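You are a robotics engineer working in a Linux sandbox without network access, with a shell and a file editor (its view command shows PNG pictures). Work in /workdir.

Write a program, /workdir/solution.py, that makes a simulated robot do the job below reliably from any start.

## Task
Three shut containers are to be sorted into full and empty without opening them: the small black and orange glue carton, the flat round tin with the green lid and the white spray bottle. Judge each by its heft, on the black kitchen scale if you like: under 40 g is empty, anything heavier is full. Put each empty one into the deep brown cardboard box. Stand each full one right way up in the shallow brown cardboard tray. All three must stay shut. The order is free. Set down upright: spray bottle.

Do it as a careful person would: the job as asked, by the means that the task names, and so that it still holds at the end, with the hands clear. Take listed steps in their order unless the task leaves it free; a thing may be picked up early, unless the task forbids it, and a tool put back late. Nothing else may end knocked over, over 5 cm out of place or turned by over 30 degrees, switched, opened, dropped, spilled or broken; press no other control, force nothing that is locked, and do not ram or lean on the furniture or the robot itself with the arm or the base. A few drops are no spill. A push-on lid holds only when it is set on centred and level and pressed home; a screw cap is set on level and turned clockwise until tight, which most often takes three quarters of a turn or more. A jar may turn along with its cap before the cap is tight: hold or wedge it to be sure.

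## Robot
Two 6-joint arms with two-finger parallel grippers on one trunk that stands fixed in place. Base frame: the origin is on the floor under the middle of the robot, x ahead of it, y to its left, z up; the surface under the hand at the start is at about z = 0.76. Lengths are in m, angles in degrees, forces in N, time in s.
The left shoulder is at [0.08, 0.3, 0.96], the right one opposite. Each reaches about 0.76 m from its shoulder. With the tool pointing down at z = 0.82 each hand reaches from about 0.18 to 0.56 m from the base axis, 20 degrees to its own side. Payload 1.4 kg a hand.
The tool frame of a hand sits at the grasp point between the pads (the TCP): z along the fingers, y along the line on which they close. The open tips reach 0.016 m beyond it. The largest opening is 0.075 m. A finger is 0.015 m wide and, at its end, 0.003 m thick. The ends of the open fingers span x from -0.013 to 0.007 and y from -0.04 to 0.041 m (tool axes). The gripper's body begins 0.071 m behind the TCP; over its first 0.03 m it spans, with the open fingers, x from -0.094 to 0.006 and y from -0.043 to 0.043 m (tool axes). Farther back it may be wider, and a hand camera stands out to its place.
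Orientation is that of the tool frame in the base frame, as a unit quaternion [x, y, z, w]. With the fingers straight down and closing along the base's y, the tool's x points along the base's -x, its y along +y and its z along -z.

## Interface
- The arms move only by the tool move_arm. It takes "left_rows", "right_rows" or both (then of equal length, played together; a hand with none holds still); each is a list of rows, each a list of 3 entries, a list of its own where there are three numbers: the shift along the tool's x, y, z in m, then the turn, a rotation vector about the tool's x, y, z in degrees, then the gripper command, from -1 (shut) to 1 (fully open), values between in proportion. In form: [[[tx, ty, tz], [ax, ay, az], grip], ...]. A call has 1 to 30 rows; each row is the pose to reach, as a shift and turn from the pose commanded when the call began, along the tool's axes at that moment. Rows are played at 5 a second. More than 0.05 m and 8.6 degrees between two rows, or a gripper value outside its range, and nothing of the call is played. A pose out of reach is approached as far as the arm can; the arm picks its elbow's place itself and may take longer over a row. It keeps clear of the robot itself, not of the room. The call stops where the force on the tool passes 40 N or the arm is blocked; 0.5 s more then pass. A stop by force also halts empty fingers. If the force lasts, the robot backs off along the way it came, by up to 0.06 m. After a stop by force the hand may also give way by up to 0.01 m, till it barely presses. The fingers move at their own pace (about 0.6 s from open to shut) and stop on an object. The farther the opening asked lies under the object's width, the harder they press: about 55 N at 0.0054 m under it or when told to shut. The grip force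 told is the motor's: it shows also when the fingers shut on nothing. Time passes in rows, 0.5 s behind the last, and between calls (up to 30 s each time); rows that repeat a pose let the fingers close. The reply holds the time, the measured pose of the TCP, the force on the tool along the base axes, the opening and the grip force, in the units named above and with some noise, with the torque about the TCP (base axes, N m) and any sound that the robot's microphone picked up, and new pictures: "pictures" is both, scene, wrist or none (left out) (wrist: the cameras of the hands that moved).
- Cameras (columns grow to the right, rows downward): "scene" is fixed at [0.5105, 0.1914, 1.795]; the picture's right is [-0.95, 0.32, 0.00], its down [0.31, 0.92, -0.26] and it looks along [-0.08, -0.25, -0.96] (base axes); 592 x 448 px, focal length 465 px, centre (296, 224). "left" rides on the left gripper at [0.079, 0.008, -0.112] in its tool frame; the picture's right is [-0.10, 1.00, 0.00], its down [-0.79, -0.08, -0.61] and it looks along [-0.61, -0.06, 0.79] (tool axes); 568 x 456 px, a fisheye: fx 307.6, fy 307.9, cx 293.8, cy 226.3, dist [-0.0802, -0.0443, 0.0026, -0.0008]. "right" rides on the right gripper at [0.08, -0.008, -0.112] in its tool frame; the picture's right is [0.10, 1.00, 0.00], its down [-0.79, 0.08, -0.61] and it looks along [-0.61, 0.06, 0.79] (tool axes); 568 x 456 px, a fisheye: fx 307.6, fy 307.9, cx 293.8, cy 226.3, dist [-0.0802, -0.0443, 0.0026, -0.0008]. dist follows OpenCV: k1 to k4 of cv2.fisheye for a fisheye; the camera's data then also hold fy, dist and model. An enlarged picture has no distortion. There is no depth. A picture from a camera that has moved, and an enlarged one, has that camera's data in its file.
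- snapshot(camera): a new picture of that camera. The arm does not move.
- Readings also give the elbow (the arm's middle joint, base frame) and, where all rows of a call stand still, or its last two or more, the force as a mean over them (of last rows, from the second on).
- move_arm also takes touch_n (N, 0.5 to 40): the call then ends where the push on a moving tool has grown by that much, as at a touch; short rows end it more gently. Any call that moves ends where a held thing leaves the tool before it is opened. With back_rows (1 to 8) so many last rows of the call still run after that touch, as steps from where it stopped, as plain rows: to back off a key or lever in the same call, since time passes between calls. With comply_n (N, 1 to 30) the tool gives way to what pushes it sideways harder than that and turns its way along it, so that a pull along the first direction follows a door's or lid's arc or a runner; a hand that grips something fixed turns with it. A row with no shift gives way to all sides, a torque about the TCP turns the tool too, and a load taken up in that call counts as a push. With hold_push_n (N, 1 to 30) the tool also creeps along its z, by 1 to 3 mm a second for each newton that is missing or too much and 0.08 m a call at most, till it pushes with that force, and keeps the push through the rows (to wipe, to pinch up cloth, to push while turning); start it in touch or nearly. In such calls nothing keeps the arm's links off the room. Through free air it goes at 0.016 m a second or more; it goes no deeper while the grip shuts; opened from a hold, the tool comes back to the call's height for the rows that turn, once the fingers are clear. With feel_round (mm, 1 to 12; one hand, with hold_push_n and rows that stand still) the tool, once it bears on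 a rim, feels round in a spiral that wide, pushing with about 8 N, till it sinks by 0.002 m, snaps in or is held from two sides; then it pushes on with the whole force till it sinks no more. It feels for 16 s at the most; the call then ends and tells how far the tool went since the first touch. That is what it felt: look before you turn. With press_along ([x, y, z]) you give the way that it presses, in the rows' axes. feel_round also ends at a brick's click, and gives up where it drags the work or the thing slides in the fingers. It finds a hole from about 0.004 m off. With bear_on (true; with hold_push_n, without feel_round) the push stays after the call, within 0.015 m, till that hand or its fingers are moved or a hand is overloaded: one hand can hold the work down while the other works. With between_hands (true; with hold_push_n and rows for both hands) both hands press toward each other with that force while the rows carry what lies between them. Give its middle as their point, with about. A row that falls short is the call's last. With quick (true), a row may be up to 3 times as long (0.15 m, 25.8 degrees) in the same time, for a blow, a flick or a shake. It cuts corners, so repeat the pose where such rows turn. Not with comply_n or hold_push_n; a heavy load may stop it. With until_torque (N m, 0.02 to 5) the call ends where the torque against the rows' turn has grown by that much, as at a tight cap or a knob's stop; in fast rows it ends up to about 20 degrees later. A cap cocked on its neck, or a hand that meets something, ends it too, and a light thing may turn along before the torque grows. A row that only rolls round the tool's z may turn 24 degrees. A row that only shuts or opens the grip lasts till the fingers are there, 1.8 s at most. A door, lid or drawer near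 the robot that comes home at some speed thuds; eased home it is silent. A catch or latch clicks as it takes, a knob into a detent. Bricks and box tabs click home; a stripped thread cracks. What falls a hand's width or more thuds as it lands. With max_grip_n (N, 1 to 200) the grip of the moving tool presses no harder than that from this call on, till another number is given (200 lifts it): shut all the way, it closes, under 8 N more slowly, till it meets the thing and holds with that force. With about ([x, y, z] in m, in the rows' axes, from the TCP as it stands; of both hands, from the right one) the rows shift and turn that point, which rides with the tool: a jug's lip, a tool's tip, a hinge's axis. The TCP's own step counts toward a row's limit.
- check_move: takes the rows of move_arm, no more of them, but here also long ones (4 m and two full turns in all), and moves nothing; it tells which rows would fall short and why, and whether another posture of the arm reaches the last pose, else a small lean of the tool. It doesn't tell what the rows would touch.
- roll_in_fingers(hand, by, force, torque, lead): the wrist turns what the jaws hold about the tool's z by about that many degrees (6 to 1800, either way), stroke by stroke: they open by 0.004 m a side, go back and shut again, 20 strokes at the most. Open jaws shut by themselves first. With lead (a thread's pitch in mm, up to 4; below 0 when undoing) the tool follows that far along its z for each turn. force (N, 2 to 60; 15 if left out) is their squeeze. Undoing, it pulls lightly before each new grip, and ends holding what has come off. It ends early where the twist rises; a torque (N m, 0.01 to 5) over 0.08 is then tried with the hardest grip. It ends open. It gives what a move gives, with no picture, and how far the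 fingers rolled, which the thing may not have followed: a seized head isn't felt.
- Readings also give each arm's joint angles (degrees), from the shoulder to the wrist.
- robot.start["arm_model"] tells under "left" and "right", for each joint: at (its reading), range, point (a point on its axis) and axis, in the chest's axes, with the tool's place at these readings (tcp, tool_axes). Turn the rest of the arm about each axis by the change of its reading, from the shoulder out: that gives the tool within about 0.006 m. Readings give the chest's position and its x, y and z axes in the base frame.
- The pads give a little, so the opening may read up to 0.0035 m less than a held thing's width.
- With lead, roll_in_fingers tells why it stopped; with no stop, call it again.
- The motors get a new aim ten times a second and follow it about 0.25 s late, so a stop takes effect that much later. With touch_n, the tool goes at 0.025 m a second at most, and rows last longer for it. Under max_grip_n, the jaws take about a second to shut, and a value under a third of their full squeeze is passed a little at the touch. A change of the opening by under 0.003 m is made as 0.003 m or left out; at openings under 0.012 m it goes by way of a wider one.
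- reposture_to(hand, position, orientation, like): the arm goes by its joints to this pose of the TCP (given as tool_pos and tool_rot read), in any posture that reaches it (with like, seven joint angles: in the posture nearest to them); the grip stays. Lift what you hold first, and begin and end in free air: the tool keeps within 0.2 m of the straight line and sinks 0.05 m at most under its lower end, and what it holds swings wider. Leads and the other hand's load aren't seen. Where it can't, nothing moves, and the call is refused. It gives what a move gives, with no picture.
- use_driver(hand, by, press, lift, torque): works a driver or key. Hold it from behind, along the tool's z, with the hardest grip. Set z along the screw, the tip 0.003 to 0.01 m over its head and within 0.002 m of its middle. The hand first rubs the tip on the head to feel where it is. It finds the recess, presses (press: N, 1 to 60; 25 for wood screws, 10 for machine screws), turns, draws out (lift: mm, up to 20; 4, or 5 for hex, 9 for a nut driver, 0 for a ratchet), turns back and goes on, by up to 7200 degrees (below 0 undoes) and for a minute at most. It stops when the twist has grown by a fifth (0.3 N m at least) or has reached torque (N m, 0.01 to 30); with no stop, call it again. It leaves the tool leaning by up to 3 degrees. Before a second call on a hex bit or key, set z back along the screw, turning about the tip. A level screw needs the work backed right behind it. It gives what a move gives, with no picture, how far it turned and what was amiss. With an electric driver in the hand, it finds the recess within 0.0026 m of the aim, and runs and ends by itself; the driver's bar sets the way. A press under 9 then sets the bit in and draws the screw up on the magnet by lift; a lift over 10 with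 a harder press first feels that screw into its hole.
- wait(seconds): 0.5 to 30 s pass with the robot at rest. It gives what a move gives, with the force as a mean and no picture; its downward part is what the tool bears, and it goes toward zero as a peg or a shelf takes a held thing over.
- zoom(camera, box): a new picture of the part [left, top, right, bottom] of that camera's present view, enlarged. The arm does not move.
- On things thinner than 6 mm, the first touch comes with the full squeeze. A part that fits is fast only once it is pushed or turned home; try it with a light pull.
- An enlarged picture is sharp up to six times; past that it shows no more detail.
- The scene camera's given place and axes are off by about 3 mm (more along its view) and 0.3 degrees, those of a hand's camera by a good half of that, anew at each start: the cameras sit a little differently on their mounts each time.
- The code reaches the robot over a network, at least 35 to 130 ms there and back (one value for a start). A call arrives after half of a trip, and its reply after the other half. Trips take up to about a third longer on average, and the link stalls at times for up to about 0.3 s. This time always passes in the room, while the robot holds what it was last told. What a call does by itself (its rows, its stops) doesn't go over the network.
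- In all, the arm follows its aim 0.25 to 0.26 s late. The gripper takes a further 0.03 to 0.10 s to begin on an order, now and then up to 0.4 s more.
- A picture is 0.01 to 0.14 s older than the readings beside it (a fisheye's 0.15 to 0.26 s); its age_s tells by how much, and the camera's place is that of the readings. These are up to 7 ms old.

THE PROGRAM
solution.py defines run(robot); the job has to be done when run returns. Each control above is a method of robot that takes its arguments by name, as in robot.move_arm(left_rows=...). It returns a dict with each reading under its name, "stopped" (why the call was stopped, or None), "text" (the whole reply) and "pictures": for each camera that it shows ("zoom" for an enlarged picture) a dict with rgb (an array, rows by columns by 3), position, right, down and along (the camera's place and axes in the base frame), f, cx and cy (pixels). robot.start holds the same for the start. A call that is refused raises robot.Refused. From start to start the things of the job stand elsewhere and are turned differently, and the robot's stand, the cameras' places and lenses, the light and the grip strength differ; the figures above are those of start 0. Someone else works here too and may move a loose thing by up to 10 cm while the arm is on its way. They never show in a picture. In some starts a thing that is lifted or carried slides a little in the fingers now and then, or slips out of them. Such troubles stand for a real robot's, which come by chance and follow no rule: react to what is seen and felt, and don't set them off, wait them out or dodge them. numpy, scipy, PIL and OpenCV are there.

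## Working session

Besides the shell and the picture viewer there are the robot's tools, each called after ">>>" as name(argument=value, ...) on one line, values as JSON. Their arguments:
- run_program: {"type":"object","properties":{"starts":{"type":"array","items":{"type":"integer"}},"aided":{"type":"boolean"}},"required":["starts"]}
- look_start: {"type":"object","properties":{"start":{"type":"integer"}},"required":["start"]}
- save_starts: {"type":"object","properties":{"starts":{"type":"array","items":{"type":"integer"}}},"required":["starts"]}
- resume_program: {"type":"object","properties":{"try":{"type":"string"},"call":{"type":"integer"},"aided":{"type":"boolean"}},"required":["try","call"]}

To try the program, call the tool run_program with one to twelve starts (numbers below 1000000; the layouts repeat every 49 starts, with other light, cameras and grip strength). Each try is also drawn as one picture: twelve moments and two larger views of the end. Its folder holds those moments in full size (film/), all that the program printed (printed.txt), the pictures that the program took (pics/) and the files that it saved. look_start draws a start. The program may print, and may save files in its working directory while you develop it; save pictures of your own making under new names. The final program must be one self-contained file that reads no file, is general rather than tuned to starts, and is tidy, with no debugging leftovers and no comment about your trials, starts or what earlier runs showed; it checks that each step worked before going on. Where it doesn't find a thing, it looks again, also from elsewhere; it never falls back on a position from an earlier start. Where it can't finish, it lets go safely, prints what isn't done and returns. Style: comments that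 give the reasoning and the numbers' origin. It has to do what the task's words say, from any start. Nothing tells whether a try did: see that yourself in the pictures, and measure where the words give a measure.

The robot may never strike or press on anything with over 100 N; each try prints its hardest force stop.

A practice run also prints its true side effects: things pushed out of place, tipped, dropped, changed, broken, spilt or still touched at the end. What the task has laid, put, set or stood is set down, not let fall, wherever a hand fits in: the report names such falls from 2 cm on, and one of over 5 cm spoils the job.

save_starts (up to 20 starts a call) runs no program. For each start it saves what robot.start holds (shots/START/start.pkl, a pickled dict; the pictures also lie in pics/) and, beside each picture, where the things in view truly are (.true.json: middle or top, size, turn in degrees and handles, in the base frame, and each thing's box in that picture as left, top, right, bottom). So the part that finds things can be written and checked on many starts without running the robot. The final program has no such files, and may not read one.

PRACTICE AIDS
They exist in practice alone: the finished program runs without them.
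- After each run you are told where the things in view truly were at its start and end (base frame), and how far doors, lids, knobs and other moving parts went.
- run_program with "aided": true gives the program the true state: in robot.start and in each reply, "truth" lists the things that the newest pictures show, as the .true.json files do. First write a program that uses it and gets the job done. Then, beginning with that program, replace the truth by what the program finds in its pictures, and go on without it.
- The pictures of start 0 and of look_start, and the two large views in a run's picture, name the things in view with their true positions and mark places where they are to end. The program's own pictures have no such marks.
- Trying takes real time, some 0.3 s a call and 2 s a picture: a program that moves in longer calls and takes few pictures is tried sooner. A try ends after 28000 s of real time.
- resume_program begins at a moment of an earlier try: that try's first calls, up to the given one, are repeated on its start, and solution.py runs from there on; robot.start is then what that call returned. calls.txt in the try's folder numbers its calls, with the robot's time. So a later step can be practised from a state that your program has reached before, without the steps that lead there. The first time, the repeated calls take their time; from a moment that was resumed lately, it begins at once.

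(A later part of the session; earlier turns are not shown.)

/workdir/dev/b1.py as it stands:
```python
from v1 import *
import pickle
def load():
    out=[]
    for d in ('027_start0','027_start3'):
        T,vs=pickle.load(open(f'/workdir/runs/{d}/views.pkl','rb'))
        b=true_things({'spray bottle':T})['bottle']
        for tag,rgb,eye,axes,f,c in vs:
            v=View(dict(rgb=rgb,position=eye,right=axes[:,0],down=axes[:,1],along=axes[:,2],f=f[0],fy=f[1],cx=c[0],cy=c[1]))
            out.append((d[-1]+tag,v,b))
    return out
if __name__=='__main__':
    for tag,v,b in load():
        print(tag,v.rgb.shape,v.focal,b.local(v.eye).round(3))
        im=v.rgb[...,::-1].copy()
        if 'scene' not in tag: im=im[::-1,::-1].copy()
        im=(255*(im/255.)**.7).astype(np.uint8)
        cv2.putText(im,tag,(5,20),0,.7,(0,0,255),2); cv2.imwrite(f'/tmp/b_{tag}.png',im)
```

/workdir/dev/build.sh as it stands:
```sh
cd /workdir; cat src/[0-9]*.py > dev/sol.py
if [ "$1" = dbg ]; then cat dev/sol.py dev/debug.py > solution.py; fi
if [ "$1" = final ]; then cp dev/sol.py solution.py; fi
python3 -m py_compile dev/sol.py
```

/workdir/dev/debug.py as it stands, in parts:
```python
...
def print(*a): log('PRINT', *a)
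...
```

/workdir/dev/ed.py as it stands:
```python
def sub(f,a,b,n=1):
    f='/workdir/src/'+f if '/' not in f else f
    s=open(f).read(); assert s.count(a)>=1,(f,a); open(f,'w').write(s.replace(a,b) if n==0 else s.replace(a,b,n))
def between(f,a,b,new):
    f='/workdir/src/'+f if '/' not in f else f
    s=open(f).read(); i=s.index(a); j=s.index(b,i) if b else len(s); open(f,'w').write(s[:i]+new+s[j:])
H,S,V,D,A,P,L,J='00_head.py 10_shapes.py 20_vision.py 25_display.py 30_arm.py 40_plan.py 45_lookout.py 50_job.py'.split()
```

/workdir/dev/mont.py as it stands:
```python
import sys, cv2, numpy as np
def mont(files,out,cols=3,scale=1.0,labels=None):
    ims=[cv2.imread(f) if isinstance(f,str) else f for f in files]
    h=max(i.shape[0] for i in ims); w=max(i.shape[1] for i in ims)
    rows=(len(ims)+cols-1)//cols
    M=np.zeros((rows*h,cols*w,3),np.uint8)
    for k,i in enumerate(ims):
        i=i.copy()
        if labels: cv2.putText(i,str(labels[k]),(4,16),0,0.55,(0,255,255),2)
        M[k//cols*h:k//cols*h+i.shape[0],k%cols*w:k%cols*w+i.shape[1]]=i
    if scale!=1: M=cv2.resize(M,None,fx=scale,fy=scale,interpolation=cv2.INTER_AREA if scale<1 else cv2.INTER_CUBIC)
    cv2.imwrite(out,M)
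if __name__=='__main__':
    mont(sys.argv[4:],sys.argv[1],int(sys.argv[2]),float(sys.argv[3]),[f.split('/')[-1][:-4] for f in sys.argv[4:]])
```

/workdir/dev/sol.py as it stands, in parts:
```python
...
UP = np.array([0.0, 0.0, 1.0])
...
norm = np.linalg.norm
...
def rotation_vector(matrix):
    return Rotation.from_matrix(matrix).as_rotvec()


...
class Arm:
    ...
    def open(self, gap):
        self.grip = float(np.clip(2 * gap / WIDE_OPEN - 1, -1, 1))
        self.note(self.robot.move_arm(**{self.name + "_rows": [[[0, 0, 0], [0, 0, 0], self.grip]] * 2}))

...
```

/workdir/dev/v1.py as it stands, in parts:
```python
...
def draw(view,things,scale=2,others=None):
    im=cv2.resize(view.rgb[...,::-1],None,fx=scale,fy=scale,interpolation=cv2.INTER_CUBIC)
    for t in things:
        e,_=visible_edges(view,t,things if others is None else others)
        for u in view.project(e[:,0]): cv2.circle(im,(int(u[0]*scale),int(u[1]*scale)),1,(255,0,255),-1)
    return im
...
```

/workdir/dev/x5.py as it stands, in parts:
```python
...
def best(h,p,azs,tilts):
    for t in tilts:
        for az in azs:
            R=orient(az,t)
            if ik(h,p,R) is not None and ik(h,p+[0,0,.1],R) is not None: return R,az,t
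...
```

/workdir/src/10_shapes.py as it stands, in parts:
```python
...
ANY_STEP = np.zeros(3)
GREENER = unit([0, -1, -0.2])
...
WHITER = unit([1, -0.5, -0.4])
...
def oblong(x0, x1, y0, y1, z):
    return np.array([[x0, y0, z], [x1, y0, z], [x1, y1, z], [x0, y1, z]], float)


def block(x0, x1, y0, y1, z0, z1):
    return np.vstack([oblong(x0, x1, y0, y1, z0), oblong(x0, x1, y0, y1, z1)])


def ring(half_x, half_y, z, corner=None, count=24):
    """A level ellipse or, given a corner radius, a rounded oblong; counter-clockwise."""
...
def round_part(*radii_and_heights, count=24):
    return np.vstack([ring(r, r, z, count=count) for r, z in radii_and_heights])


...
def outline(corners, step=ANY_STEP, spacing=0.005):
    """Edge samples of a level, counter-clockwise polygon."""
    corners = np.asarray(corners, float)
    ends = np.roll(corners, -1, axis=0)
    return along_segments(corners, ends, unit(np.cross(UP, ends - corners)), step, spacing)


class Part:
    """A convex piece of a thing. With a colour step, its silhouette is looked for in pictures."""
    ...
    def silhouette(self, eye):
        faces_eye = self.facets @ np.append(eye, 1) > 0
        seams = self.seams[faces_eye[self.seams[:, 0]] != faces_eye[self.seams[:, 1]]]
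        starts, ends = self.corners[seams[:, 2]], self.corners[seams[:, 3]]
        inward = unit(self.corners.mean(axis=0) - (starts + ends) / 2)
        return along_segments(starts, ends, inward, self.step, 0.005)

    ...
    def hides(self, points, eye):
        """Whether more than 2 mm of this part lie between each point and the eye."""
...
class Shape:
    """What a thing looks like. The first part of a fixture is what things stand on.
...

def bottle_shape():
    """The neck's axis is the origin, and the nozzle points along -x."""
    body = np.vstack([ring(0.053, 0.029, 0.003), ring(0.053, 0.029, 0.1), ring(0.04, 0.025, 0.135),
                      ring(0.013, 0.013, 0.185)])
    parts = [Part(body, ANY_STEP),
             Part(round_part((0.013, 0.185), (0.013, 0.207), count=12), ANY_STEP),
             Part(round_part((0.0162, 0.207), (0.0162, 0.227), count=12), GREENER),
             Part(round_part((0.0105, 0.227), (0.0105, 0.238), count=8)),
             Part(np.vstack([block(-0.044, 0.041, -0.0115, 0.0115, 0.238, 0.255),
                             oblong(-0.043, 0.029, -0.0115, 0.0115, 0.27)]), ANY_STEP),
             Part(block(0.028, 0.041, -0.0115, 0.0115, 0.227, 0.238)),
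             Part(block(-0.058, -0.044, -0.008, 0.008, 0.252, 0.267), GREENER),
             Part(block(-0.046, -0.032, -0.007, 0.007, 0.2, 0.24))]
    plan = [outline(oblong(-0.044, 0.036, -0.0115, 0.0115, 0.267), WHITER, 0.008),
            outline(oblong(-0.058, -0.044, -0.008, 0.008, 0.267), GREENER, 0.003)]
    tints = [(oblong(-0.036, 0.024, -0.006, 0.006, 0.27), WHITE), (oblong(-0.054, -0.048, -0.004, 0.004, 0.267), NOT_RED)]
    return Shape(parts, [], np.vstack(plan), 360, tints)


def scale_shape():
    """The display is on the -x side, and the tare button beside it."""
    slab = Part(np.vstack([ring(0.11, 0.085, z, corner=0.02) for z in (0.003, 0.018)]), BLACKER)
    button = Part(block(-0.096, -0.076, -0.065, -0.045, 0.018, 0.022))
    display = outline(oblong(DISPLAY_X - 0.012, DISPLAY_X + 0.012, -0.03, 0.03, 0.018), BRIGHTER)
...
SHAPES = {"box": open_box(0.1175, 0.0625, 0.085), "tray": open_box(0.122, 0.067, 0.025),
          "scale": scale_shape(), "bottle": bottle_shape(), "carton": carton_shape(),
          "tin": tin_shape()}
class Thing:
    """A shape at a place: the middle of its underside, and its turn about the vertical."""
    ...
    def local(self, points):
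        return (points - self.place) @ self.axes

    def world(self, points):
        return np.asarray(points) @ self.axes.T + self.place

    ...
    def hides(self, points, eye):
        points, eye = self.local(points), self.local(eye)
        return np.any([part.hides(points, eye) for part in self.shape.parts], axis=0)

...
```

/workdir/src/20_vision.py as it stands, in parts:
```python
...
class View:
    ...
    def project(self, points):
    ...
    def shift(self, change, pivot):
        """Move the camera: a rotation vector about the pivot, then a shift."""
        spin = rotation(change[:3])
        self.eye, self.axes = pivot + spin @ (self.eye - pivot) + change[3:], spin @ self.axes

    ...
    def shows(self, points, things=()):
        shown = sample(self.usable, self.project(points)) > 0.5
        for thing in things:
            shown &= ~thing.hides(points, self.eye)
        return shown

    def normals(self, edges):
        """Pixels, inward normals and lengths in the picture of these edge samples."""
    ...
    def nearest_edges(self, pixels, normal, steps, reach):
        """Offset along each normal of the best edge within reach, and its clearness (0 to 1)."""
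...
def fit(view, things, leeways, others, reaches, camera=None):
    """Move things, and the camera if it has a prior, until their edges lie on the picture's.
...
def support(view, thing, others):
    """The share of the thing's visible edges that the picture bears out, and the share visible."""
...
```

View /workdir/dev/m.png

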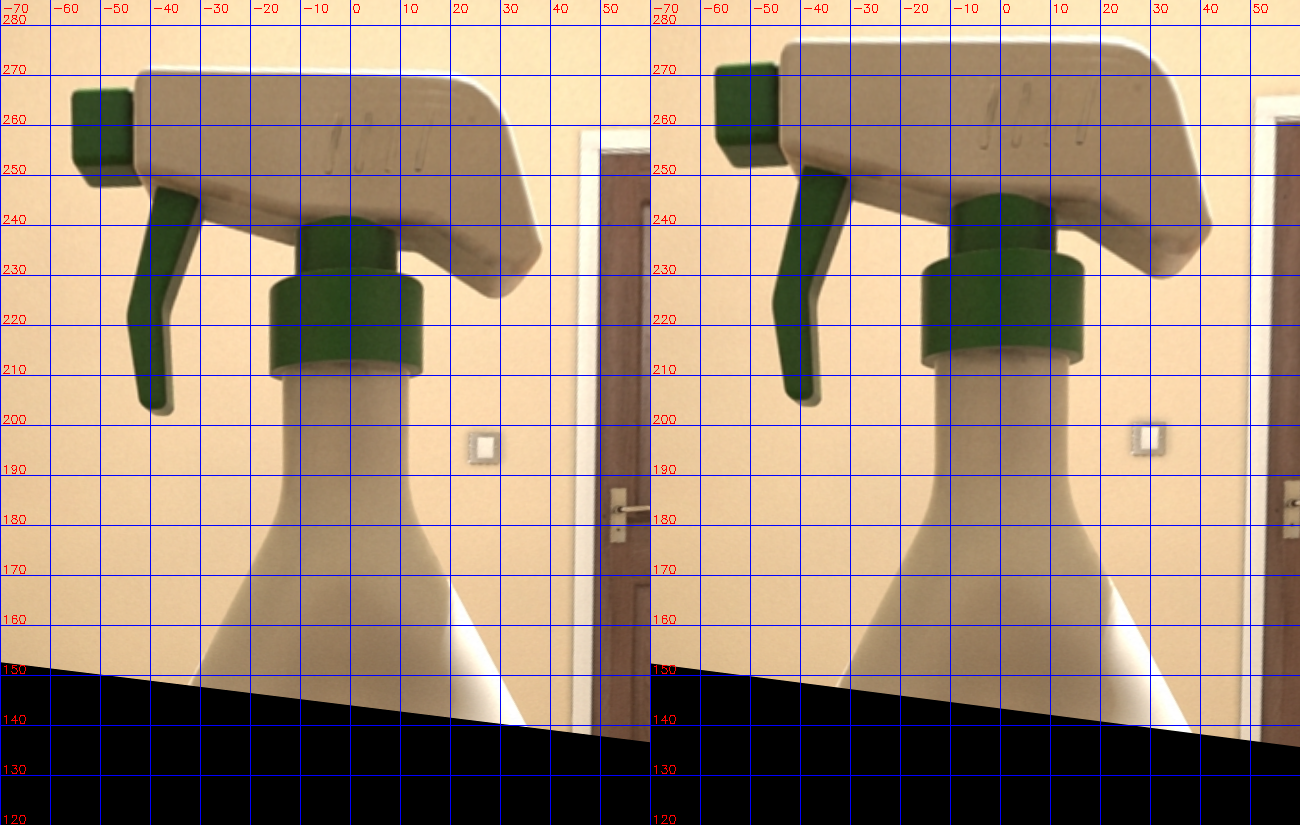

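```bash
cd /workdir/dev; cat > b3.py <<'E'
from b1 import *
from scipy.optimize import least_squares
from scipy.sparse import lil_matrix
VS=load()
OCT=np.vstack([np.eye(3),-np.eye(3)])
def slab(profile,half,r):
    return np.array([np.array([x,s*half,z])+r*d for x,z in profile for s in (1,-1) for d in OCT])
P0=dict(neck=13,zt=183,a1=40,b1=25,cr=16.2,c0=212,c1=232,sr=10.5,hw=9.5,fx=-41,fz=252,top=267.5,t1x=21,t2x=28,t2z=263,t3x=37,t3z=238,t4x=31,t4z=232.5,
        n0=-57,n1=-44,nw=7.5,nz0=252,nz1=267,tw=7,g0x=-34,g1x=-41,g1z=222,g2x=-40,g2z=203,gt=3,r=2.5)
SD=dict.fromkeys(P0,3.0); SD.update(r=.01)
K=list(P0)
def corners(p):
    p=dict(zip(K,p*1e-3)); g=lambda *k:[p[x] for x in k]
    body=np.vstack([ring(.053,.029,.003),ring(.053,.029,.1),ring(p['a1'],p['b1'],.135),ring(p['neck'],p['neck'],p['zt']),[[0,0,.2]]])
    head=slab([g('fx','fz'),g('fx','top'),g('t1x','top'),g('t2x','t2z'),g('t3x','t3z'),g('t4x','t4z')],p['hw'],p['r'])
    tr=lambda a,b:np.array([(x+s*p['gt'],y*p['tw'],z) for x,z in (a,b) for s in (1,-1) for y in (1,-1)])
    return [(body,ANY_STEP),(round_part((p['neck'],.17),(p['neck'],.22),count=24),ANY_STEP),(round_part((p['cr'],p['c0']),(p['cr'],p['c1']),count=24),GREENER),
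            (round_part((p['sr'],.225),(p['sr'],.25),count=24),GREENER),(head,ANY_STEP),(block(p['n0'],p['n1'],-p['nw'],p['nw'],p['nz0'],p['nz1']),GREENER),
            (tr((p['g0x'],.25),g('g1x','g1z')),GREENER),(tr(g('g1x','g1z'),g('g2x','g2z')),GREENER)]
def camera(v,b,c):
    w=copy.copy(v); w.shift(c,b.place+[0,0,.23]); return w
def sdist(poly,pts):
    h=ConvexHull(poly).equations; return (pts@h[:,:2].T+h[:,2]).max(1)
p=np.array([P0[k] for k in K],float); C=np.zeros((len(VS),6))
def shape(p): return Shape([Part(c,s) for c,s in corners(p)],period=360)
# coarse alignment
for i,(tag,v,b) in enumerate(VS):
    t=Thing('bottle',b.place,b.yaw,shape(p)); best=None
    for pan in itertools.product((-.04,0,.04),repeat=2) if 'scene' not in tag else [(0,0),(.005,0),(-.005,0),(0,.005),(0,-.005)]:
        w=copy.copy(v); w.shift(np.r_[v.axes[:,:2]@pan,0,0,0],v.eye.copy())
        fit(w,[t],[1e-4],[],(24,16,10,6),(t.place+[0,0,.23],np.diag(np.r_[[.03]*3,[.006]*3]**2),np.zeros(6)))
        s=support(w,t,[])[0]
        if best is None or s>best[0]: best=(s,w)
    w=best[1]; R=w.axes@v.axes.T; pv=b.place+[0,0,.23]
    C[i]=np.r_[rotation_vector(R),w.eye-pv-R@(v.eye-pv)]
for reach in (8,6,4,3,3):
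    obs=[]
    for i,(tag,v,b) in enumerate(VS):
        w=camera(v,b,C[i]); S=shape(p); t=Thing('bottle',b.place,b.yaw,S)
        for k,part in enumerate(S.parts):
            e=part.silhouette(t.local(w.eye)); e[:,:3]=e[:,:3]@t.axes.T; e[:,0]+=t.place
            e=e[~t.hides(e[:,0],w.eye)&w.shows(e[:,0])]
            if len(e)<2: continue
            px,n,l=w.normals(e); off,cl=w.nearest_edges(px,n,e[:,3],reach); m=cl>.05
            if m.any(): obs.append((i,k,(px+n*off[:,None])[m],np.sqrt((np.minimum(1,3*cl)*l/10)[m])))
    def res(x):
        cs=corners(x[:len(K)]); CC=x[len(K):].reshape(-1,6)*1e-3; out=[]; ws={}
        for i,k,pts,wt in obs:
            tag,v,b=VS[i]
            if i not in ws: ws[i]=camera(v,b,CC[i])
            d=sdist(ws[i].project(b.world(cs[k][0])),pts); out.append(wt*np.sign(d)*np.sqrt(np.log1p((d/(reach/4))**2))*reach/4/.7)
        out.append([(x[j]-P0[k])/SD[k] for j,k in enumerate(K)])
        out.append([(x[K.index('top')]+x[K.index('r')]-270)/.1,(x[K.index('n0')]+58)/.3])
        for i,(tag,v,b) in enumerate(VS):
            out.append(np.r_[CC[i,:3]/(.005 if 'scene' in tag else .02),CC[i,3:]/(.005 if 'scene' in tag else .008)])
        return np.concatenate(out)
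    x=np.r_[p,C.ravel()*1e3]
    n=len(res(x)); sp=lil_matrix((n,len(x))); sp[:,:len(K)]=1; r0=0
    for i,k,pts,wt in obs: sp[r0:r0+len(pts),len(K)+6*i:len(K)+6*i+6]=1; r0+=len(pts)
    r0+=len(K)+2
    for i in range(len(VS)): sp[r0+6*i:r0+6*i+6,len(K)+6*i:len(K)+6*i+6]=1
    from scipy.optimize._numdiff import approx_derivative
    for it in range(4):
        J=approx_derivative(res,x,method='2-point',abs_step=.02,sparsity=sp).toarray(); x=x-np.linalg.solve(J.T@J+1e-3*np.eye(len(x)),J.T@res(x))
    p,C=x[:len(K)],x[len(K):].reshape(-1,6)*1e-3
    print(reach,n,(res(x)**2).sum().round(),{k:round(float(a),1) for k,a in zip(K,p)},flush=True)
np.set_printoptions(precision=1,suppress=True)
fs=[]
for i,(tag,v,b) in enumerate(VS):
    w=camera(v,b,C[i]); t=Thing('bottle',b.place,b.yaw,shape(p))
    print(tag,np.degrees(C[i,:3]),C[i,3:]*1e3,'along',(C[i,3:]@w.axes[:,2]*1e3).round(1),np.round(support(w,t,[]),2))
    cv2.imwrite(f'/tmp/c_{tag}.png',draw(w,[t],1))
E
export OMP_NUM_THREADS=1; time python3 b3.py; python3 mont.py m.png 4 0.75 /tmp/c_0scene.png /tmp/c_0left0_88.png /tmp/c_0left-30_88.png /tmp/c_0left-60_88.png /tmp/c_3scene.png /tmp/c_3left0_88.png /tmp/c_3right30_88.png /tmp/c_3right60_88.png
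```

```text
8 1897 6999.0 {'neck': 13.4, 'zt': 185.2, 'a1': 39.8, 'b1': 27.5, 'cr': 16.1, 'c0': 212.1, 'c1': 233.3, 'sr': 10.5, 'hw': 9.4, 'fx': -41.0, 'fz': 252.2, 'top': 267.8, 't1x': 19.2, 't2x': 28.4, 't2z': 262.7, 't3x': 36.4, 't3z': 235.6, 't4x': 33.7, 't4z': 232.8, 'n0': -56.0, 'n1': -43.7, 'nw': 7.4, 'nz0': 253.9, 'nz1': 267.9, 'tw': 6.0, 'g0x': -34.6, 'g1x': -42.1, 'g1z': 223.7, 'g2x': -40.0, 'g2z': 204.1, 'gt': 3.2, 'r': 2.5}
6 1827 4403.0 {'neck': 13.3, 'zt': 186.0, 'a1': 39.8, 'b1': 28.4, 'cr': 16.1, 'c0': 212.0, 'c1': 233.9, 'sr': 10.4, 'hw': 9.4, 'fx': -40.9, 'fz': 252.4, 'top': 267.8, 't1x': 18.5, 't2x': 28.4, 't2z': 262.8, 't3x': 36.6, 't3z': 234.9, 't4x': 34.7, 't4z': 232.4, 'n0': -55.9, 'n1': -43.9, 'nw': 7.2, 'nz0': 254.2, 'nz1': 268.2, 'tw': 5.8, 'g0x': -35.0, 'g1x': -42.2, 'g1z': 224.6, 'g2x': -40.1, 'g2z': 204.3, 'gt': 3.3, 'r': 2.5}
4 1777 2597.0 {'neck': 13.2, 'zt': 186.5, 'a1': 39.8, 'b1': 29.1, 'cr': 16.0, 'c0': 212.2, 'c1': 234.3, 'sr': 10.4, 'hw': 9.4, 'fx': -40.8, 'fz': 252.7, 'top': 267.8, 't1x': 17.8, 't2x': 28.2, 't2z': 262.9, 't3x': 36.5, 't3z': 234.7, 't4x': 34.7, 't4z': 232.5, 'n0': -55.8, 'n1': -43.8, 'nw': 7.2, 'nz0': 254.5, 'nz1': 268.4, 'tw': 5.7, 'g0x': -35.3, 'g1x': -42.1, 'g1z': 224.7, 'g2x': -40.0, 'g2z': 204.8, 'gt': 3.2, 'r': 2.5}
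3 1716 1688.0 {'neck': 13.2, 'zt': 186.9, 'a1': 39.8, 'b1': 29.6, 'cr': 15.9, 'c0': 212.4, 'c1': 234.9, 'sr': 10.4, 'hw': 9.4, 'fx': -40.7, 'fz': 252.9, 'top': 267.8, 't1x': 17.7, 't2x': 28.1, 't2z': 262.9, 't3x': 36.5, 't3z': 234.3, 't4x': 34.7, 't4z': 232.7, 'n0': -55.7, 'n1': -43.6, 'nw': 7.1, 'nz0': 254.7, 'nz1': 268.7, 'tw': 5.7, 'g0x': -35.4, 'g1x': -42.0, 'g1z': 224.7, 'g2x': -39.8, 'g2z': 205.2, 'gt': 3.2, 'r': 2.5}
3 1724 1680.0 {'neck': 13.2, 'zt': 187.2, 'a1': 39.9, 'b1': 29.9, 'cr': 15.9, 'c0': 212.6, 'c1': 235.3, 'sr': 10.4, 'hw': 9.5, 'fx': -40.7, 'fz': 253.1, 'top': 267.9, 't1x': 17.8, 't2x': 27.8, 't2z': 263.3, 't3x': 36.4, 't3z': 234.4, 't4x': 34.6, 't4z': 232.8, 'n0': -55.6, 'n1': -43.4, 'nw': 7.0, 'nz0': 254.8, 'nz1': 268.8, 'tw': 5.6, 'g0x': -35.4, 'g1x': -42.0, 'g1z': 224.7, 'g2x': -39.6, 'g2z': 205.5, 'gt': 3.2, 'r': 2.5}
0scene [1.5 0.1 0. ] [  5.5  -6.5 -14.7] along 15.3 [0.9 1. ]
0left-60_88 [-0.4  0.7 -0.4] [  8.6 -13.4   6.7] along 16.8 [0.9 0.6]
0left-30_88 [-0.5 -0.7 -0.8] [ 5.  -9.   5.9] along 11.0 [0.9 0.6]
0left0_88 [ 0.4 -3.8  0. ] [-0.1 -3.1  6.4] along 4.1 [0.8 0.5]
0right0_88 [-0.4 -2.8 -0.8] [ 7.6 -7.4  9.2] along 11.3 [0.8 0.5]
0right30_88 [-0.6 -0.6  0. ] [ 6.3 -0.2  9.9] along 9.8 [0.9 0.6]
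0right60_88 [-2.1 -0.3 -0.1] [2.1 2.1 9.9] along 7.8 [0.8 0.6]
3scene [-0.3  0.7 -0.7] [  4.8   6.9 -19.4] along 20.5 [0.9 1. ]
3left-60_88 [0.3 0.9 0.4] [-2.7  0.9  5.2] along 1.4 [0.9 0.6]
3left-30_88 [2.1 2.  0.1] [2.8 2.2 1.3] along 1.6 [0.8 0.6]
3left0_88 [2.3 2.3 3.1] [5.8 5.1 3.1] along 6.3 [0.9 0.6]
3right0_88 [-1.9  0.5  3.2] [ 0.8 -0.   4.6] along 3.3 [0.9 0.6]
3right30_88 [-1.7 -0.8  0.3] [-2.1  4.6  4.2] along 3.3 [0.9 0.6]
3right60_88 [-0.9 -1.6  0.4] [-3.8  4.9  4.9] along 5.3 [0.9 0.6]
real	0m10.805s
user	0m10.572s
sys	0m0.175s
```

View /workdir/dev/m.png

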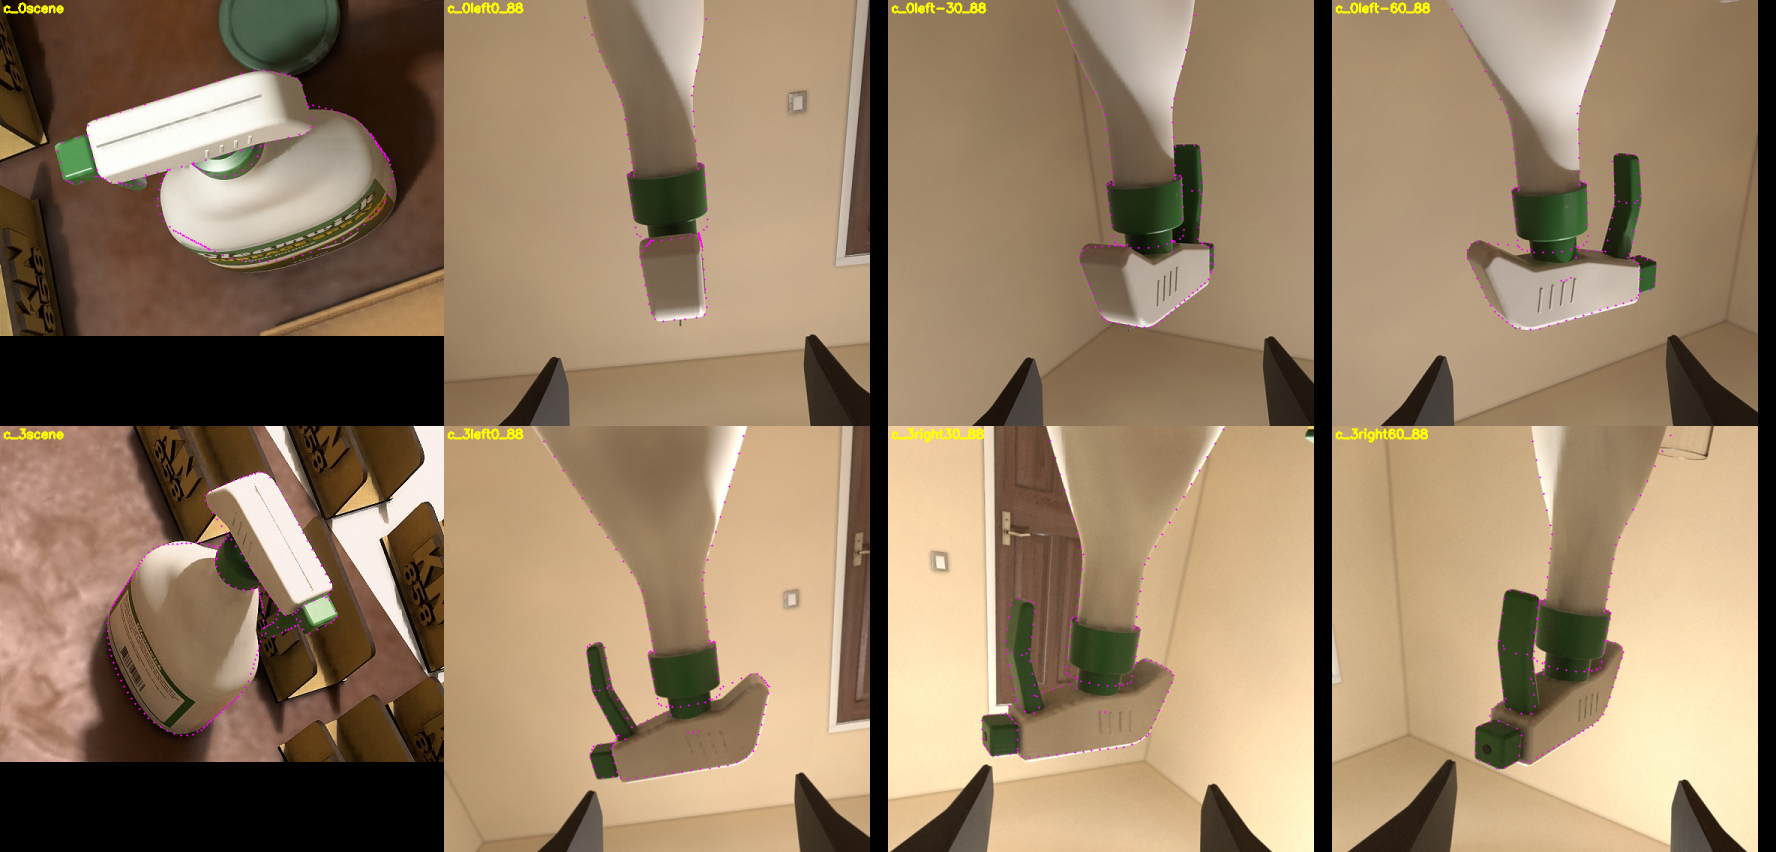

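```bash
cd /workdir/dev; python3 - <<'E'
s=open('b3.py').read()
s=s.replace("P0=dict(neck=13,zt=183,a1=40,b1=25,cr=16.2,c0=212,c1=232,sr=10.5,hw=9.5,","P0=dict(k0=26,a0=52.5,b0=29,z0=105,k1=23,neck=13.5,zt=185,a1=40,b1=26,cr=16.4,c0=210.5,c1=229,sr=10.7,hw=9.8,")
s=s.replace("np.vstack([ring(.053,.029,.003),ring(.053,.029,.1),ring(p['a1'],p['b1'],.135),","np.vstack([ring(p['a0'],p['b0'],.005,p['k0']),ring(p['a0'],p['b0'],p['z0'],p['k0']),ring(p['a1'],p['b1'],.135,p['k1']),")
s=s.replace("*reach/4/.7)","*reach/4/2)").replace("SD.update(r=.01)","SD.update(r=.01,a0=.5,b0=.5,z0=10,c1=1)")
s=s.replace("(round_part((p['sr'],.225),(p['sr'],.25),count=24),GREENER)","(round_part((p['sr'],.22),(p['sr'],.24),count=24),GREENER)")
s=s.replace("for reach in (8,6,4,3,3)","for reach in (6,5,4,4,3,3,3)")
open('b3.py','w').write(s)
E
export OMP_NUM_THREADS=1; time python3 b3.py | tail -16; python3 mont.py m.png 4 0.75 /tmp/c_0scene.png /tmp/c_0left0_88.png /tmp/c_0left-30_88.png /tmp/c_0left-60_88.png /tmp/c_3scene.png /tmp/c_3left0_88.png /tmp/c_3right30_88.png /tmp/c_3right60_88.png
```

```text
3 1919 242.0 {'k0': 26.3, 'a0': 52.3, 'b0': 28.3, 'z0': 105.5, 'k1': 27.0, 'neck': 13.5, 'zt': 184.3, 'a1': 38.1, 'b1': 27.5, 'cr': 16.2, 'c0': 210.5, 'c1': 228.2, 'sr': 10.7, 'hw': 9.6, 'fx': -41.8, 'fz': 252.1, 'top': 267.5, 't1x': 19.5, 't2x': 28.7, 't2z': 261.8, 't3x': 37.2, 't3z': 232.9, 't4x': 34.0, 't4z': 230.3, 'n0': -57.6, 'n1': -44.6, 'nw': 7.2, 'nz0': 254.2, 'nz1': 268.6, 'tw': 6.0, 'g0x': -36.3, 'g1x': -43.3, 'g1z': 222.0, 'g2x': -40.5, 'g2z': 203.3, 'gt': 3.1, 'r': 2.5}
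3 1910 239.0 {'k0': 26.6, 'a0': 52.4, 'b0': 28.3, 'z0': 105.3, 'k1': 26.9, 'neck': 13.4, 'zt': 184.3, 'a1': 38.1, 'b1': 27.5, 'cr': 16.2, 'c0': 210.5, 'c1': 228.2, 'sr': 10.7, 'hw': 9.6, 'fx': -41.9, 'fz': 252.1, 'top': 267.5, 't1x': 19.4, 't2x': 28.7, 't2z': 261.8, 't3x': 37.3, 't3z': 232.9, 't4x': 34.0, 't4z': 230.3, 'n0': -57.6, 'n1': -44.5, 'nw': 7.1, 'nz0': 254.2, 'nz1': 268.6, 'tw': 6.0, 'g0x': -36.3, 'g1x': -43.3, 'g1z': 222.1, 'g2x': -40.5, 'g2z': 203.3, 'gt': 3.1, 'r': 2.5}
0scene [ 0.8 -0.3 -0. ] [ 3.3 -2.8  2.7] along -2.2 [0.9 1. ]
0left-60_88 [-0.6  0.5  0.2] [ 6.4 -9.1  3.8] along 11.2 [0.9 0.6]
0left-30_88 [-0.3 -0.2 -0.3] [ 1.8 -6.9  3.5] along 6.4 [0.9 0.6]
0left0_88 [ 0.1 -0.4  0. ] [-4.1 -2.8  4. ] along -0.9 [1.  0.5]
0right0_88 [-0.4  0.5 -0.7] [ 3.7 -7.5  6.4] along 6.4 [0.9 0.5]
0right30_88 [-0.6 -0.2 -0.3] [ 2.8 -2.6  7.5] along 5.0 [1.  0.6]
0right60_88 [-0.8 -0.7  0.1] [-0.6 -3.1  6.7] along 1.3 [0.9 0.6]
3scene [ 0.2  0.4 -0. ] [-3.3  2.6 -0.6] along 0.9 [0.9 1. ]
3left-60_88 [0.2 0.8 0.2] [-5.2  5.5  2.6] along -4.4 [1.  0.6]
3left-30_88 [1.6 0.7 0.1] [-2.1  5.2 -1.9] along -5.0 [0.9 0.6]
3left0_88 [2.3 0.6 0.4] [ 1.7  5.2 -0. ] along 0.9 [0.9 0.6]
3right0_88 [-1.8 -0.2  0.4] [-4.3 -0.5  1.3] along -2.7 [0.9 0.6]
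3right30_88 [-1.7 -0.4  0.1] [-6.5  1.7  1.4] along -2.7 [0.9 0.6]
3right60_88 [-1.  -1.4 -0. ] [-6.8 -1.3  1.7] along -2.3 [0.9 0.6]
real	0m15.115s
user	0m14.868s
sys	0m0.176s
```

View /workdir/dev/m.png

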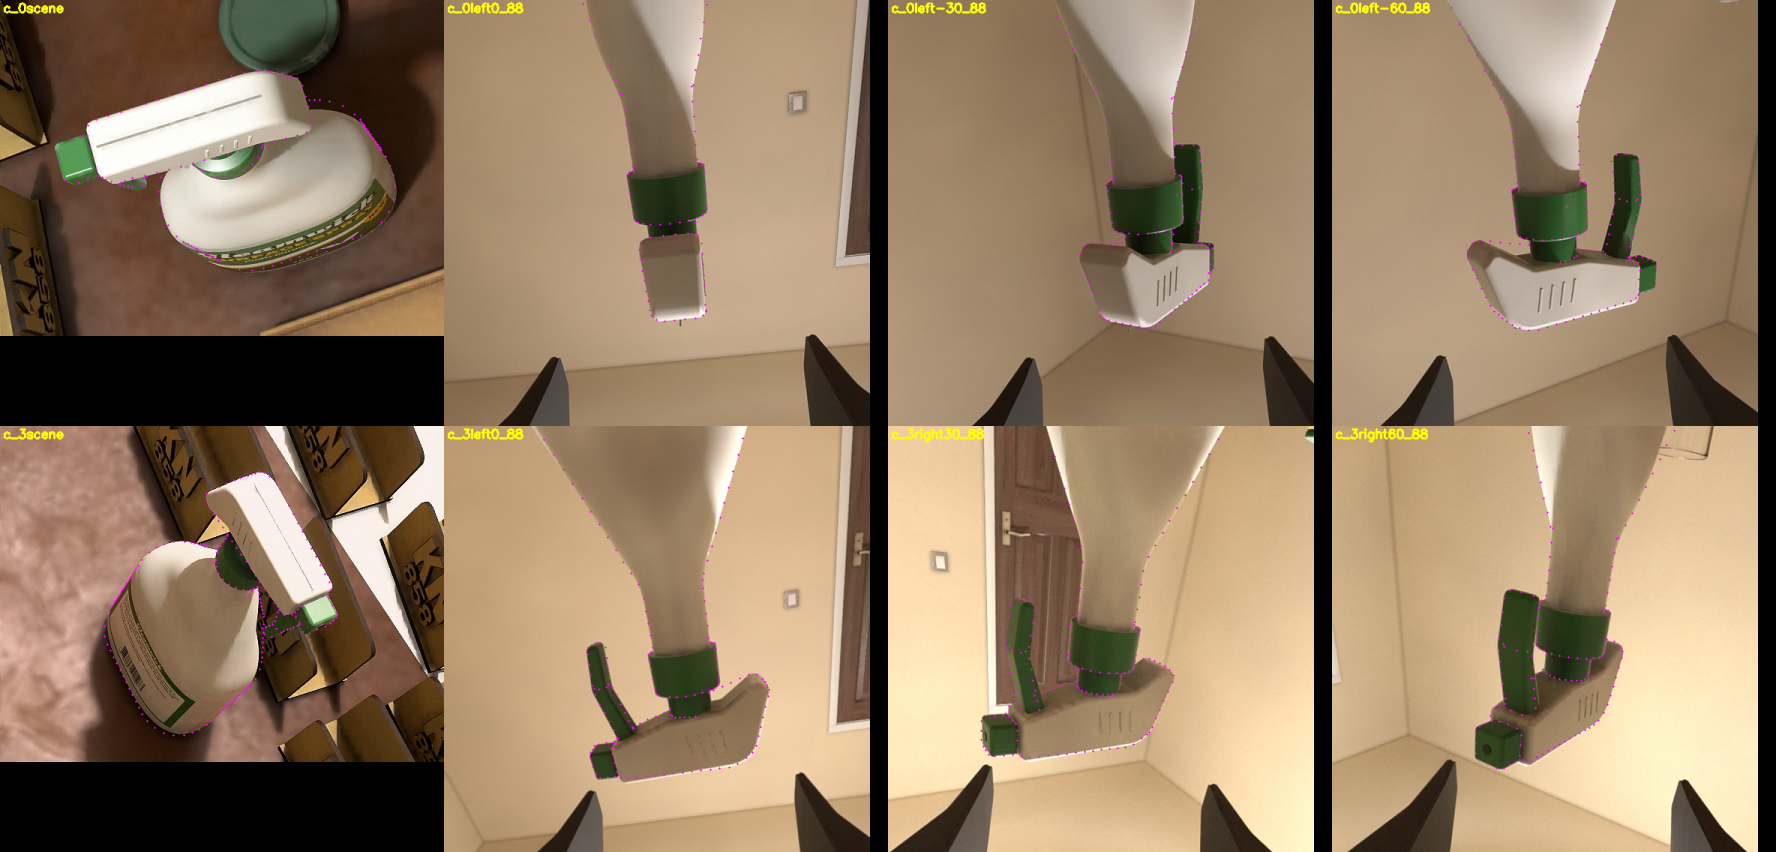

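```bash
cd /workdir/dev; python3 - <<'E'
from ed import *
between(S,'def bottle_shape():','    plan = [outline(oblong(-0.044, 0.036','''def bottle_shape():
    """The neck's axis is the origin, and the nozzle points along -x.

    Its parts reach into each other, so that no edge is expected where they join.
    """
    def bevelled(*profile):
        nudges = 0.0025 * np.vstack([np.eye(3), -np.eye(3)])
        return np.vstack([[x, y, z] + nudges for x, z in profile for y in (-0.0096, 0.0096)])

    body = [(ring(a, b, z) + ring(a, b, z, corner=b)) / 2         # fuller than an ellipse
            for a, b, z in ((0.053, 0.029, 0.003), (0.053, 0.029, 0.105), (0.0385, 0.0275, 0.135))]
    trigger = [oblong(x - 0.0031, x + 0.0031, -0.006, 0.006, z)
               for x, z in ((-0.0363, 0.25), (-0.0433, 0.222), (-0.0405, 0.2033))]
    parts = [Part(np.vstack([*body, round_part((0.0134, 0.1843)), 0.2 * UP]), ANY_STEP),
             Part(round_part((0.0134, 0.17), (0.0134, 0.22), count=16), ANY_STEP),            # neck
             Part(round_part((0.0162, 0.2105), (0.0162, 0.2282), count=16), GREENER),         # collar
             Part(round_part((0.0107, 0.22), (0.0107, 0.2415), count=12), GREENER),           # stem
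             Part(bevelled((-0.0419, 0.2521), (-0.0419, 0.2675), (0.0194, 0.2675), (0.0287, 0.2618),
                           (0.034, 0.244), (-0.01, 0.244)), ANY_STEP),                        # head
             Part(bevelled((0.017, 0.244), (0.034, 0.244), (0.0373, 0.2329), (0.034, 0.2303)), ANY_STEP),
             Part(block(-0.0576, -0.0445, -0.0071, 0.0071, 0.2542, 0.2686), GREENER),         # nozzle
             Part(np.vstack(trigger))]
''')
sub(S,"""    plan = [outline(oblong(-0.044, 0.036, -0.0115, 0.0115, 0.267), WHITER, 0.008),
            outline(oblong(-0.058, -0.044, -0.008, 0.008, 0.267), GREENER, 0.003)]""","""    plan = [outline(oblong(-0.044, 0.036, -0.012, 0.012, 0.267), WHITER, 0.008),
            outline(oblong(-0.058, -0.044, -0.0075, 0.0075, 0.267), GREENER, 0.003)]""")
E
sh build.sh; cat v5.py | head -40; cat > b4.py <<'E'
from b1 import *
np.set_printoptions(precision=1,suppress=True)
print([len(p.planes) for p in SHAPES['bottle'].parts],len(SHAPES['bottle'].skin))
for tag,v,b in load():
    w=copy.copy(v); 
    best=None
    for pan in itertools.product((-.04,0,.04),repeat=2) if 'scene' not in tag else [(0,0),(.005,0),(-.005,0),(0,.005),(0,-.005)]:
        w=copy.copy(v); w.shift(np.r_[v.axes[:,:2]@pan,0,0,0],v.eye.copy())
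        f=fit(w,[b],[.008],[],(24,16,10,6,4),(w.eye.copy(),np.diag(np.r_[[.03]*3,[.003]*3]**2),np.zeros(6)))[0][0]
        s=support(w,f,[])[0]
        if best is None or s>best[0]: best=(s,w,f)
    s,w,f=best; print(tag,round(s,2),'dist change %.1f'%(1000*(norm(f.place+.23*UP-w.eye)-norm(b.place+.23*UP-v.eye))),'yaw %.1f'%np.degrees(f.yaw-b.yaw))
E
python3 b4.py
```

```text
from v1 import *
np.set_printoptions(precision=2,suppress=True,linewidth=200)
C={}
shares = np.array(list(itertools.product(np.linspace(0, 1, 7), repeat=2)))
for i in range(60):
    S=start(i); TT=true_things(truth(i)); v=View(S['pictures']['scene'])
    class F: start=S
    for n in SIDES:
        for b in Arm(F,n).bodies(True): v.block_out(b)
    O=list(TT.values())
    for n,t in TT.items():
        t=fit(v,[t],[.01],O,[4,3,2,2])[0][0]; b,sh=support(v,t,O)
        if sh>.3: C.setdefault(n,[]).append((b,sh,i))
        if not tints_fit(v,t,O):
            print(i,n,round(b,2),round(sh,2),[np.median(sample(v.colour,v.project(t.world(c[0]+shares@(c[[1,3]]-c[0])))),axis=0) for c,_ in t.shape.tints])
for n,c in C.items(): c=np.array(sorted(c)); print(n,len(c),np.percentile(c[:,0],[10,50,90]),c[:4].tolist().__repr__()[:0],c[:4].ravel())
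[137, 18, 18, 14, 32, 26, 6, 7] 245
0scene 0.91 dist change -6.3 yaw -0.7
0left-60_88 0.94 dist change -11.9 yaw 0.4
0left-30_88 0.95 dist change -5.7 yaw -1.0
0left0_88 0.94 dist change 3.2 yaw -0.9
0right0_88 0.89 dist change -5.1 yaw -0.7
0right30_88 0.91 dist change -1.4 yaw -0.5
0right60_88 0.93 dist change 1.8 yaw -0.2
3scene 0.96 dist change -3.3 yaw 0.9
3left-60_88 0.87 dist change 6.8 yaw -0.9
3left-30_88 0.88 dist change 4.7 yaw 1.3
3left0_88 0.99 dist change -1.2 yaw -2.0
3right0_88 0.98 dist change 3.5 yaw -2.9
3right30_88 0.97 dist change 5.1 yaw 0.3
3right60_88 0.96 dist change 3.9 yaw 1.2
```

```bash
cd /workdir/dev; export OMP_NUM_THREADS=1 OPENBLAS_NUM_THREADS=1; cat v6.py; python3 v5.py | tail -7; (python3 p1.py "range(0,49,2)" > /tmp/pa.txt & python3 p1.py "range(1,49,2)" > /tmp/pb.txt; wait); sort -n /tmp/pa.txt /tmp/pb.txt
```

```text
from v1 import *
np.set_printoptions(precision=2,suppress=True,linewidth=200)
shares = np.array(list(itertools.product(np.linspace(0, 1, 7), repeat=2)))
G,B,D=[],[],[]
for i in range(60):
    S=start(i); TT=true_things(truth(i)); v=View(S['pictures']['scene'])
    class F: start=S
    for n in SIDES:
        for b in Arm(F,n).bodies(True): v.block_out(b)
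    if 'scale' not in TT: continue
    t=fit(v,[TT['scale']],[.01],[],[4,3,2,2])[0][0]
    for L,tt,k in ((G,t,1),(B,t.moved(0,np.pi),1),(D,t,0)):
        c=t.shape.tints[k][0]; P=tt.world(c[0]+shares@(c[[1,3]]-c[0])); sh=v.shows(P)
        if sh.mean()>.5: L.append(np.median(sample(v.colour,v.project(P[sh])),axis=0))
for L in (G,B,D): print(len(L),np.percentile(L,[0,10,50,90,100],axis=0).T)
50 carton 0.73 1.0 [array([5.02, 0.66, 0.48], dtype=float32), array([4.86, 0.29, 0.23], dtype=float32)]
box 59 [0.77 0.87 0.96]  [ 0.66  0.74 31.    0.66  0.85 46.    0.71  0.77 34.    0.73  0.85 50.  ]
tray 58 [0.74 0.88 0.98]  [ 0.58  0.78  2.    0.66  0.44 42.    0.67  1.   19.    0.72  0.72 59.  ]
scale 36 [0.66 0.83 1.  ]  [ 0.56  0.32 53.    0.56  0.69  2.    0.62  0.8   5.    0.65  0.45 51.  ]
bottle 60 [0.71 0.88 0.95]  [ 0.25  1.    2.    0.54  1.   51.    0.58  1.   42.    0.58  1.   13.  ]
carton 60 [0.78 0.95 0.99]  [ 0.43  1.   42.    0.52  1.   51.    0.72  1.    2.    0.73  1.   50.  ]
tin 60 [1. 1. 1.]  [ 0.25  1.    2.    0.49  1.   31.    0.94  1.   20.    0.96  0.82 26.  ]
0 6s cR>sc(-10 m20) cR>bo(-10 m10) bL>tr(75 m20) tR>ta(25 m17 c3.5 LOW) tR>sc(25 m17) tR>ta(25 m17) tL>tr(45 m9)
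1 4s cL>ta(0 m23) cR>sc(10 m23) cR>bo(10 m10) tR>sc(25 m17) tR>ta(25 m17) tL>tr(25 m17) bL>tr(88 m20 c3.3 sk)
2 2s cR>sc(20 m23) cR>bo(20 m10) bL>tr(75 m20) tR>sc(45 m14 c2.5) tR>tr(45 m7)
3 2s cR>sc(10 m23) cR>bo(10 m10) tR>sc(25 m17) tR>tr(25 m14) bL>tr(75 m21 c2.0 sk)
4 2s cR>sc(0 m22) cR>bo(20 m10) tL>ta(45 m14 c2.0) tR>sc(25 m17) tR>tr(45 m8) bR>tr(88 m20 c2.9 sk)
5 3s cR>sc(20 m22) cR>bo(20 m10) tR>sc(38 m15) tR>ta(25 m17) tL>tr(25 m15) bL>tr(75 m20)
6 2s cR>sc(-10 m20) cR>bo(0 m10) tR>sc(25 m17) tR>tr(31 m13) bL>tr(60 m21)
7 3s cR>sc(10 m23) cR>bo(0 m10) tR>sc(45 m14 c1.9) tR>ta(25 m17) tL>tr(25 m17) bL>tr(60 m21)
8 2s cR>sc(0 m23) cR>bo(0 m10) tR>sc(10 m17) tR>tr(38 m12) bR>tr(75 m20)
9 12s cR>sc(10 m23 c2.4) cR>bo(20 m10) tR>sc(45 m14 c1.8) bL>tr(60 m20) tR>ta(25 m17) tL>tr(45 m10)
10 3s cR>sc(-20 m17 c3.1) cR>bo(30 m10) tR>sc(38 m15) tR>ta(25 m17) tL>tr(25 m17) bR>tr(100 m15 c6.7 neck)
11 43s cR>sc(50 m11 c2.2) cR>bo(0 m10) bR>tr(75 m20) tR>sc(31 m16) tR>ta(25 m17 LOW) tL>tr(45 m9 LOW)
12 1s cR>sc(20 m23) cR>bo(20 m10) tR>sc(31 m16) tR>tr(45 m9) bR>tr(88 m17 c1.9 sk)
13 6s cL>ta(20 m23) cR>sc(10 m22) cR>bo(30 m10) tR>sc(38 m15) tR>ta(25 m17) tL>tr(31 m16) bL>tr(60 m20)
14 4s cL>ta(40 m21) cR>sc(-30 m14) cR>ta(50 m11 c1.9) cR>bo(20 m10) tR>sc(45 m14) tR>ta(25 m17) tL>tr(25 m16) bL>tr(75 m21 sk)
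15 3s cR>sc(0 m22) cR>bo(0 m10) tR>sc(38 m15 c2.8) tR>ta(25 m17) tL>tr(31 m16) bL>tr(48 m20)
16 13s cR>sc(10 m23) cR>bo(10 m10) tR>sc(25 m17) bL>tr(60 m21 sk) tR>ta(25 m17) tL>tr(45 m7)
17 3s cR>sc(40 m21) cR>bo(10 m10) tR>sc(25 m17) tR>ta(25 m17) tL>tr(25 m15) bL>tr(60 m20)
18 3s cR>sc(0 m23) cR>bo(10 m10) tR>sc(25 m17) tR>ta(25 m17) tL>tr(25 m17) bL>tr(60 m20)
19 3s cR>sc(20 m23) cR>bo(10 m10) bL>tr(60 m20) tL>ta(45 m14) tR>sc(25 m17) tR>tr(45 m9)
20 3s cR>sc(20 m23) cR>bo(0 m10) tR>sc(25 m17) tR>ta(25 m17) tL>tr(18 m16) bL>tr(60 m20)
21 2s cR>sc(10 m23) cR>bo(10 m10) tR>sc(25 m17) tR>tr(25 m14) bR>tr(75 m20)
22 3s cR>sc(10 m23) cR>bo(10 m10) tR>sc(38 m15) tR>ta(25 m17) tL>tr(25 m17) bL>tr(60 m21)
23 2s cR>sc(0 m23) cR>bo(0 m10) tR>sc(45 m14) tR>tr(38 m12) bL>tr(60 m21)
24 2s cR>sc(10 m23) cR>bo(10 m10) tR>sc(31 m16) tR>ta(25 m17) tL>tr(25 m17) bL>tr(60 m21 c2.3 sk)
25 8s cR>sc(40 m21 c2.5) cR>bo(10 m10) tR>sc(25 m17) bR>tr(88 m20) tR>tr(38 m12)
26 3s cR>sc(40 m21 c2.6) cR>bo(20 m10) tR>sc(38 m15) tR>ta(25 m17) tL>tr(25 m17) bR>tr(100 m21 c6.1 neck)
27 3s cR>sc(10 m23) cR>bo(10 m10) tL>ta(45 m14) tR>sc(25 m17) tR>tr(25 m13) bL>tr(88 m27 c2.7 sk)
28 2s cR>sc(10 m23) cR>bo(10 m10) tR>sc(25 m17) tR>tr(18 m16) bL>tr(88 m15 c2.2 sk)
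29 2s cR>sc(30 m22) cR>bo(30 m10) tR>sc(45 m14) tR>ta(25 m17) tL>tr(25 m17) bR>tr(100 m20 c3.8 neck)
30 2s cR>sc(10 m23) cR>bo(10 m10) tR>sc(25 m17) tR>tr(45 m9) bR>tr(88 m20 sk)
31 3s cR>sc(20 m23) cR>bo(20 m10) tR>sc(38 m15) tR>ta(25 m17) tL>tr(25 m15) bL>tr(75 m20)
32 3s cR>sc(40 m21) cR>bo(10 m10) tR>sc(38 m15) tR>ta(25 m17) tL>tr(25 m17) bL>tr(88 m15 c2.5 sk)
33 2s cR>sc(10 m23) cR>bo(10 m10) tR>sc(31 m16) tR>ta(25 m17) tL>tr(25 m15) bL>tr(88 m20 c3.1 sk)
34 3s cR>sc(10 m23) cR>bo(10 m10) tR>sc(25 m17 c2.1) tR>ta(25 m17) tL>tr(18 m16) bL>tr(75 m20)
35 5s cR>sc(10 m23) cR>bo(10 m10) tR>sc(18 m17) tR>ta(25 m17) tL>tr(25 m17) bL>tr(60 m20 c1.8 sk)
36 2s cR>sc(10 m23) cR>bo(10 m10) tR>sc(25 m17) tR>tr(38 m12) bL>tr(60 m20)
37 1s cR>sc(30 m22) cR>bo(20 m10) tR>sc(31 m16) tR>tr(45 m9) bL>tr(88 m20 c3.6 sk)
38 4s cR>sc(10 m23) cR>bo(10 m10) tR>sc(25 m17 c2.6 LOW) tR>tr(45 m9) bR>tr(88 m20 LOW)
39 2s cR>sc(10 m23) cR>bo(10 m10) tR>sc(38 m15) tR>tr(38 m12) bL>tr(60 m20 sk)
40 7s cR>sc(40 m20 c2.2) cR>bo(20 m10) tR>sc(31 m16) bL>tr(60 m21) tR>tr(45 m9)
41 2s cR>sc(0 m23) cR>bo(0 m10) tR>sc(18 m17) tR>tr(45 m9) bR>tr(88 m20)
42 4s cR>sc(20 m23) cR>bo(10 m10) tR>sc(45 m14) tR>ta(25 m17) tL>tr(25 m17) bL>tr(60 m20 c2.3 sk)
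43 3s cR>sc(-10 m20) cR>bo(0 m10) bL>tr(60 m20) tL>ta(45 m14) tR>sc(25 m17) tR>tr(38 m11)
44 2s cR>sc(0 m22) cR>bo(0 m10) tR>sc(25 m17) tR>tr(38 m10) bL>tr(60 m21)
45 2s cR>sc(10 m23) cR>bo(10 m10) tR>sc(38 m15) tR>tr(25 m14) bR>tr(60 m26)
46 3s cR>sc(20 m22) cR>bo(10 m10) tR>sc(25 m17) tR>ta(25 m17) tL>tr(25 m17) bL>tr(60 m21 sk)
47 5s cR>sc(10 m23) cR>bo(10 m10) tL>ta(45 m14) tR>sc(25 m17) tR>ta(25 m17) tL>tr(25 m17) bR>ta(88 m50) bL>tr(60 m20 c3.1 sk)
48 2s cR>sc(0 m23) cR>bo(0 m10) tR>sc(25 m17) tR>tr(45 m14) bR>tr(88 m19)
```

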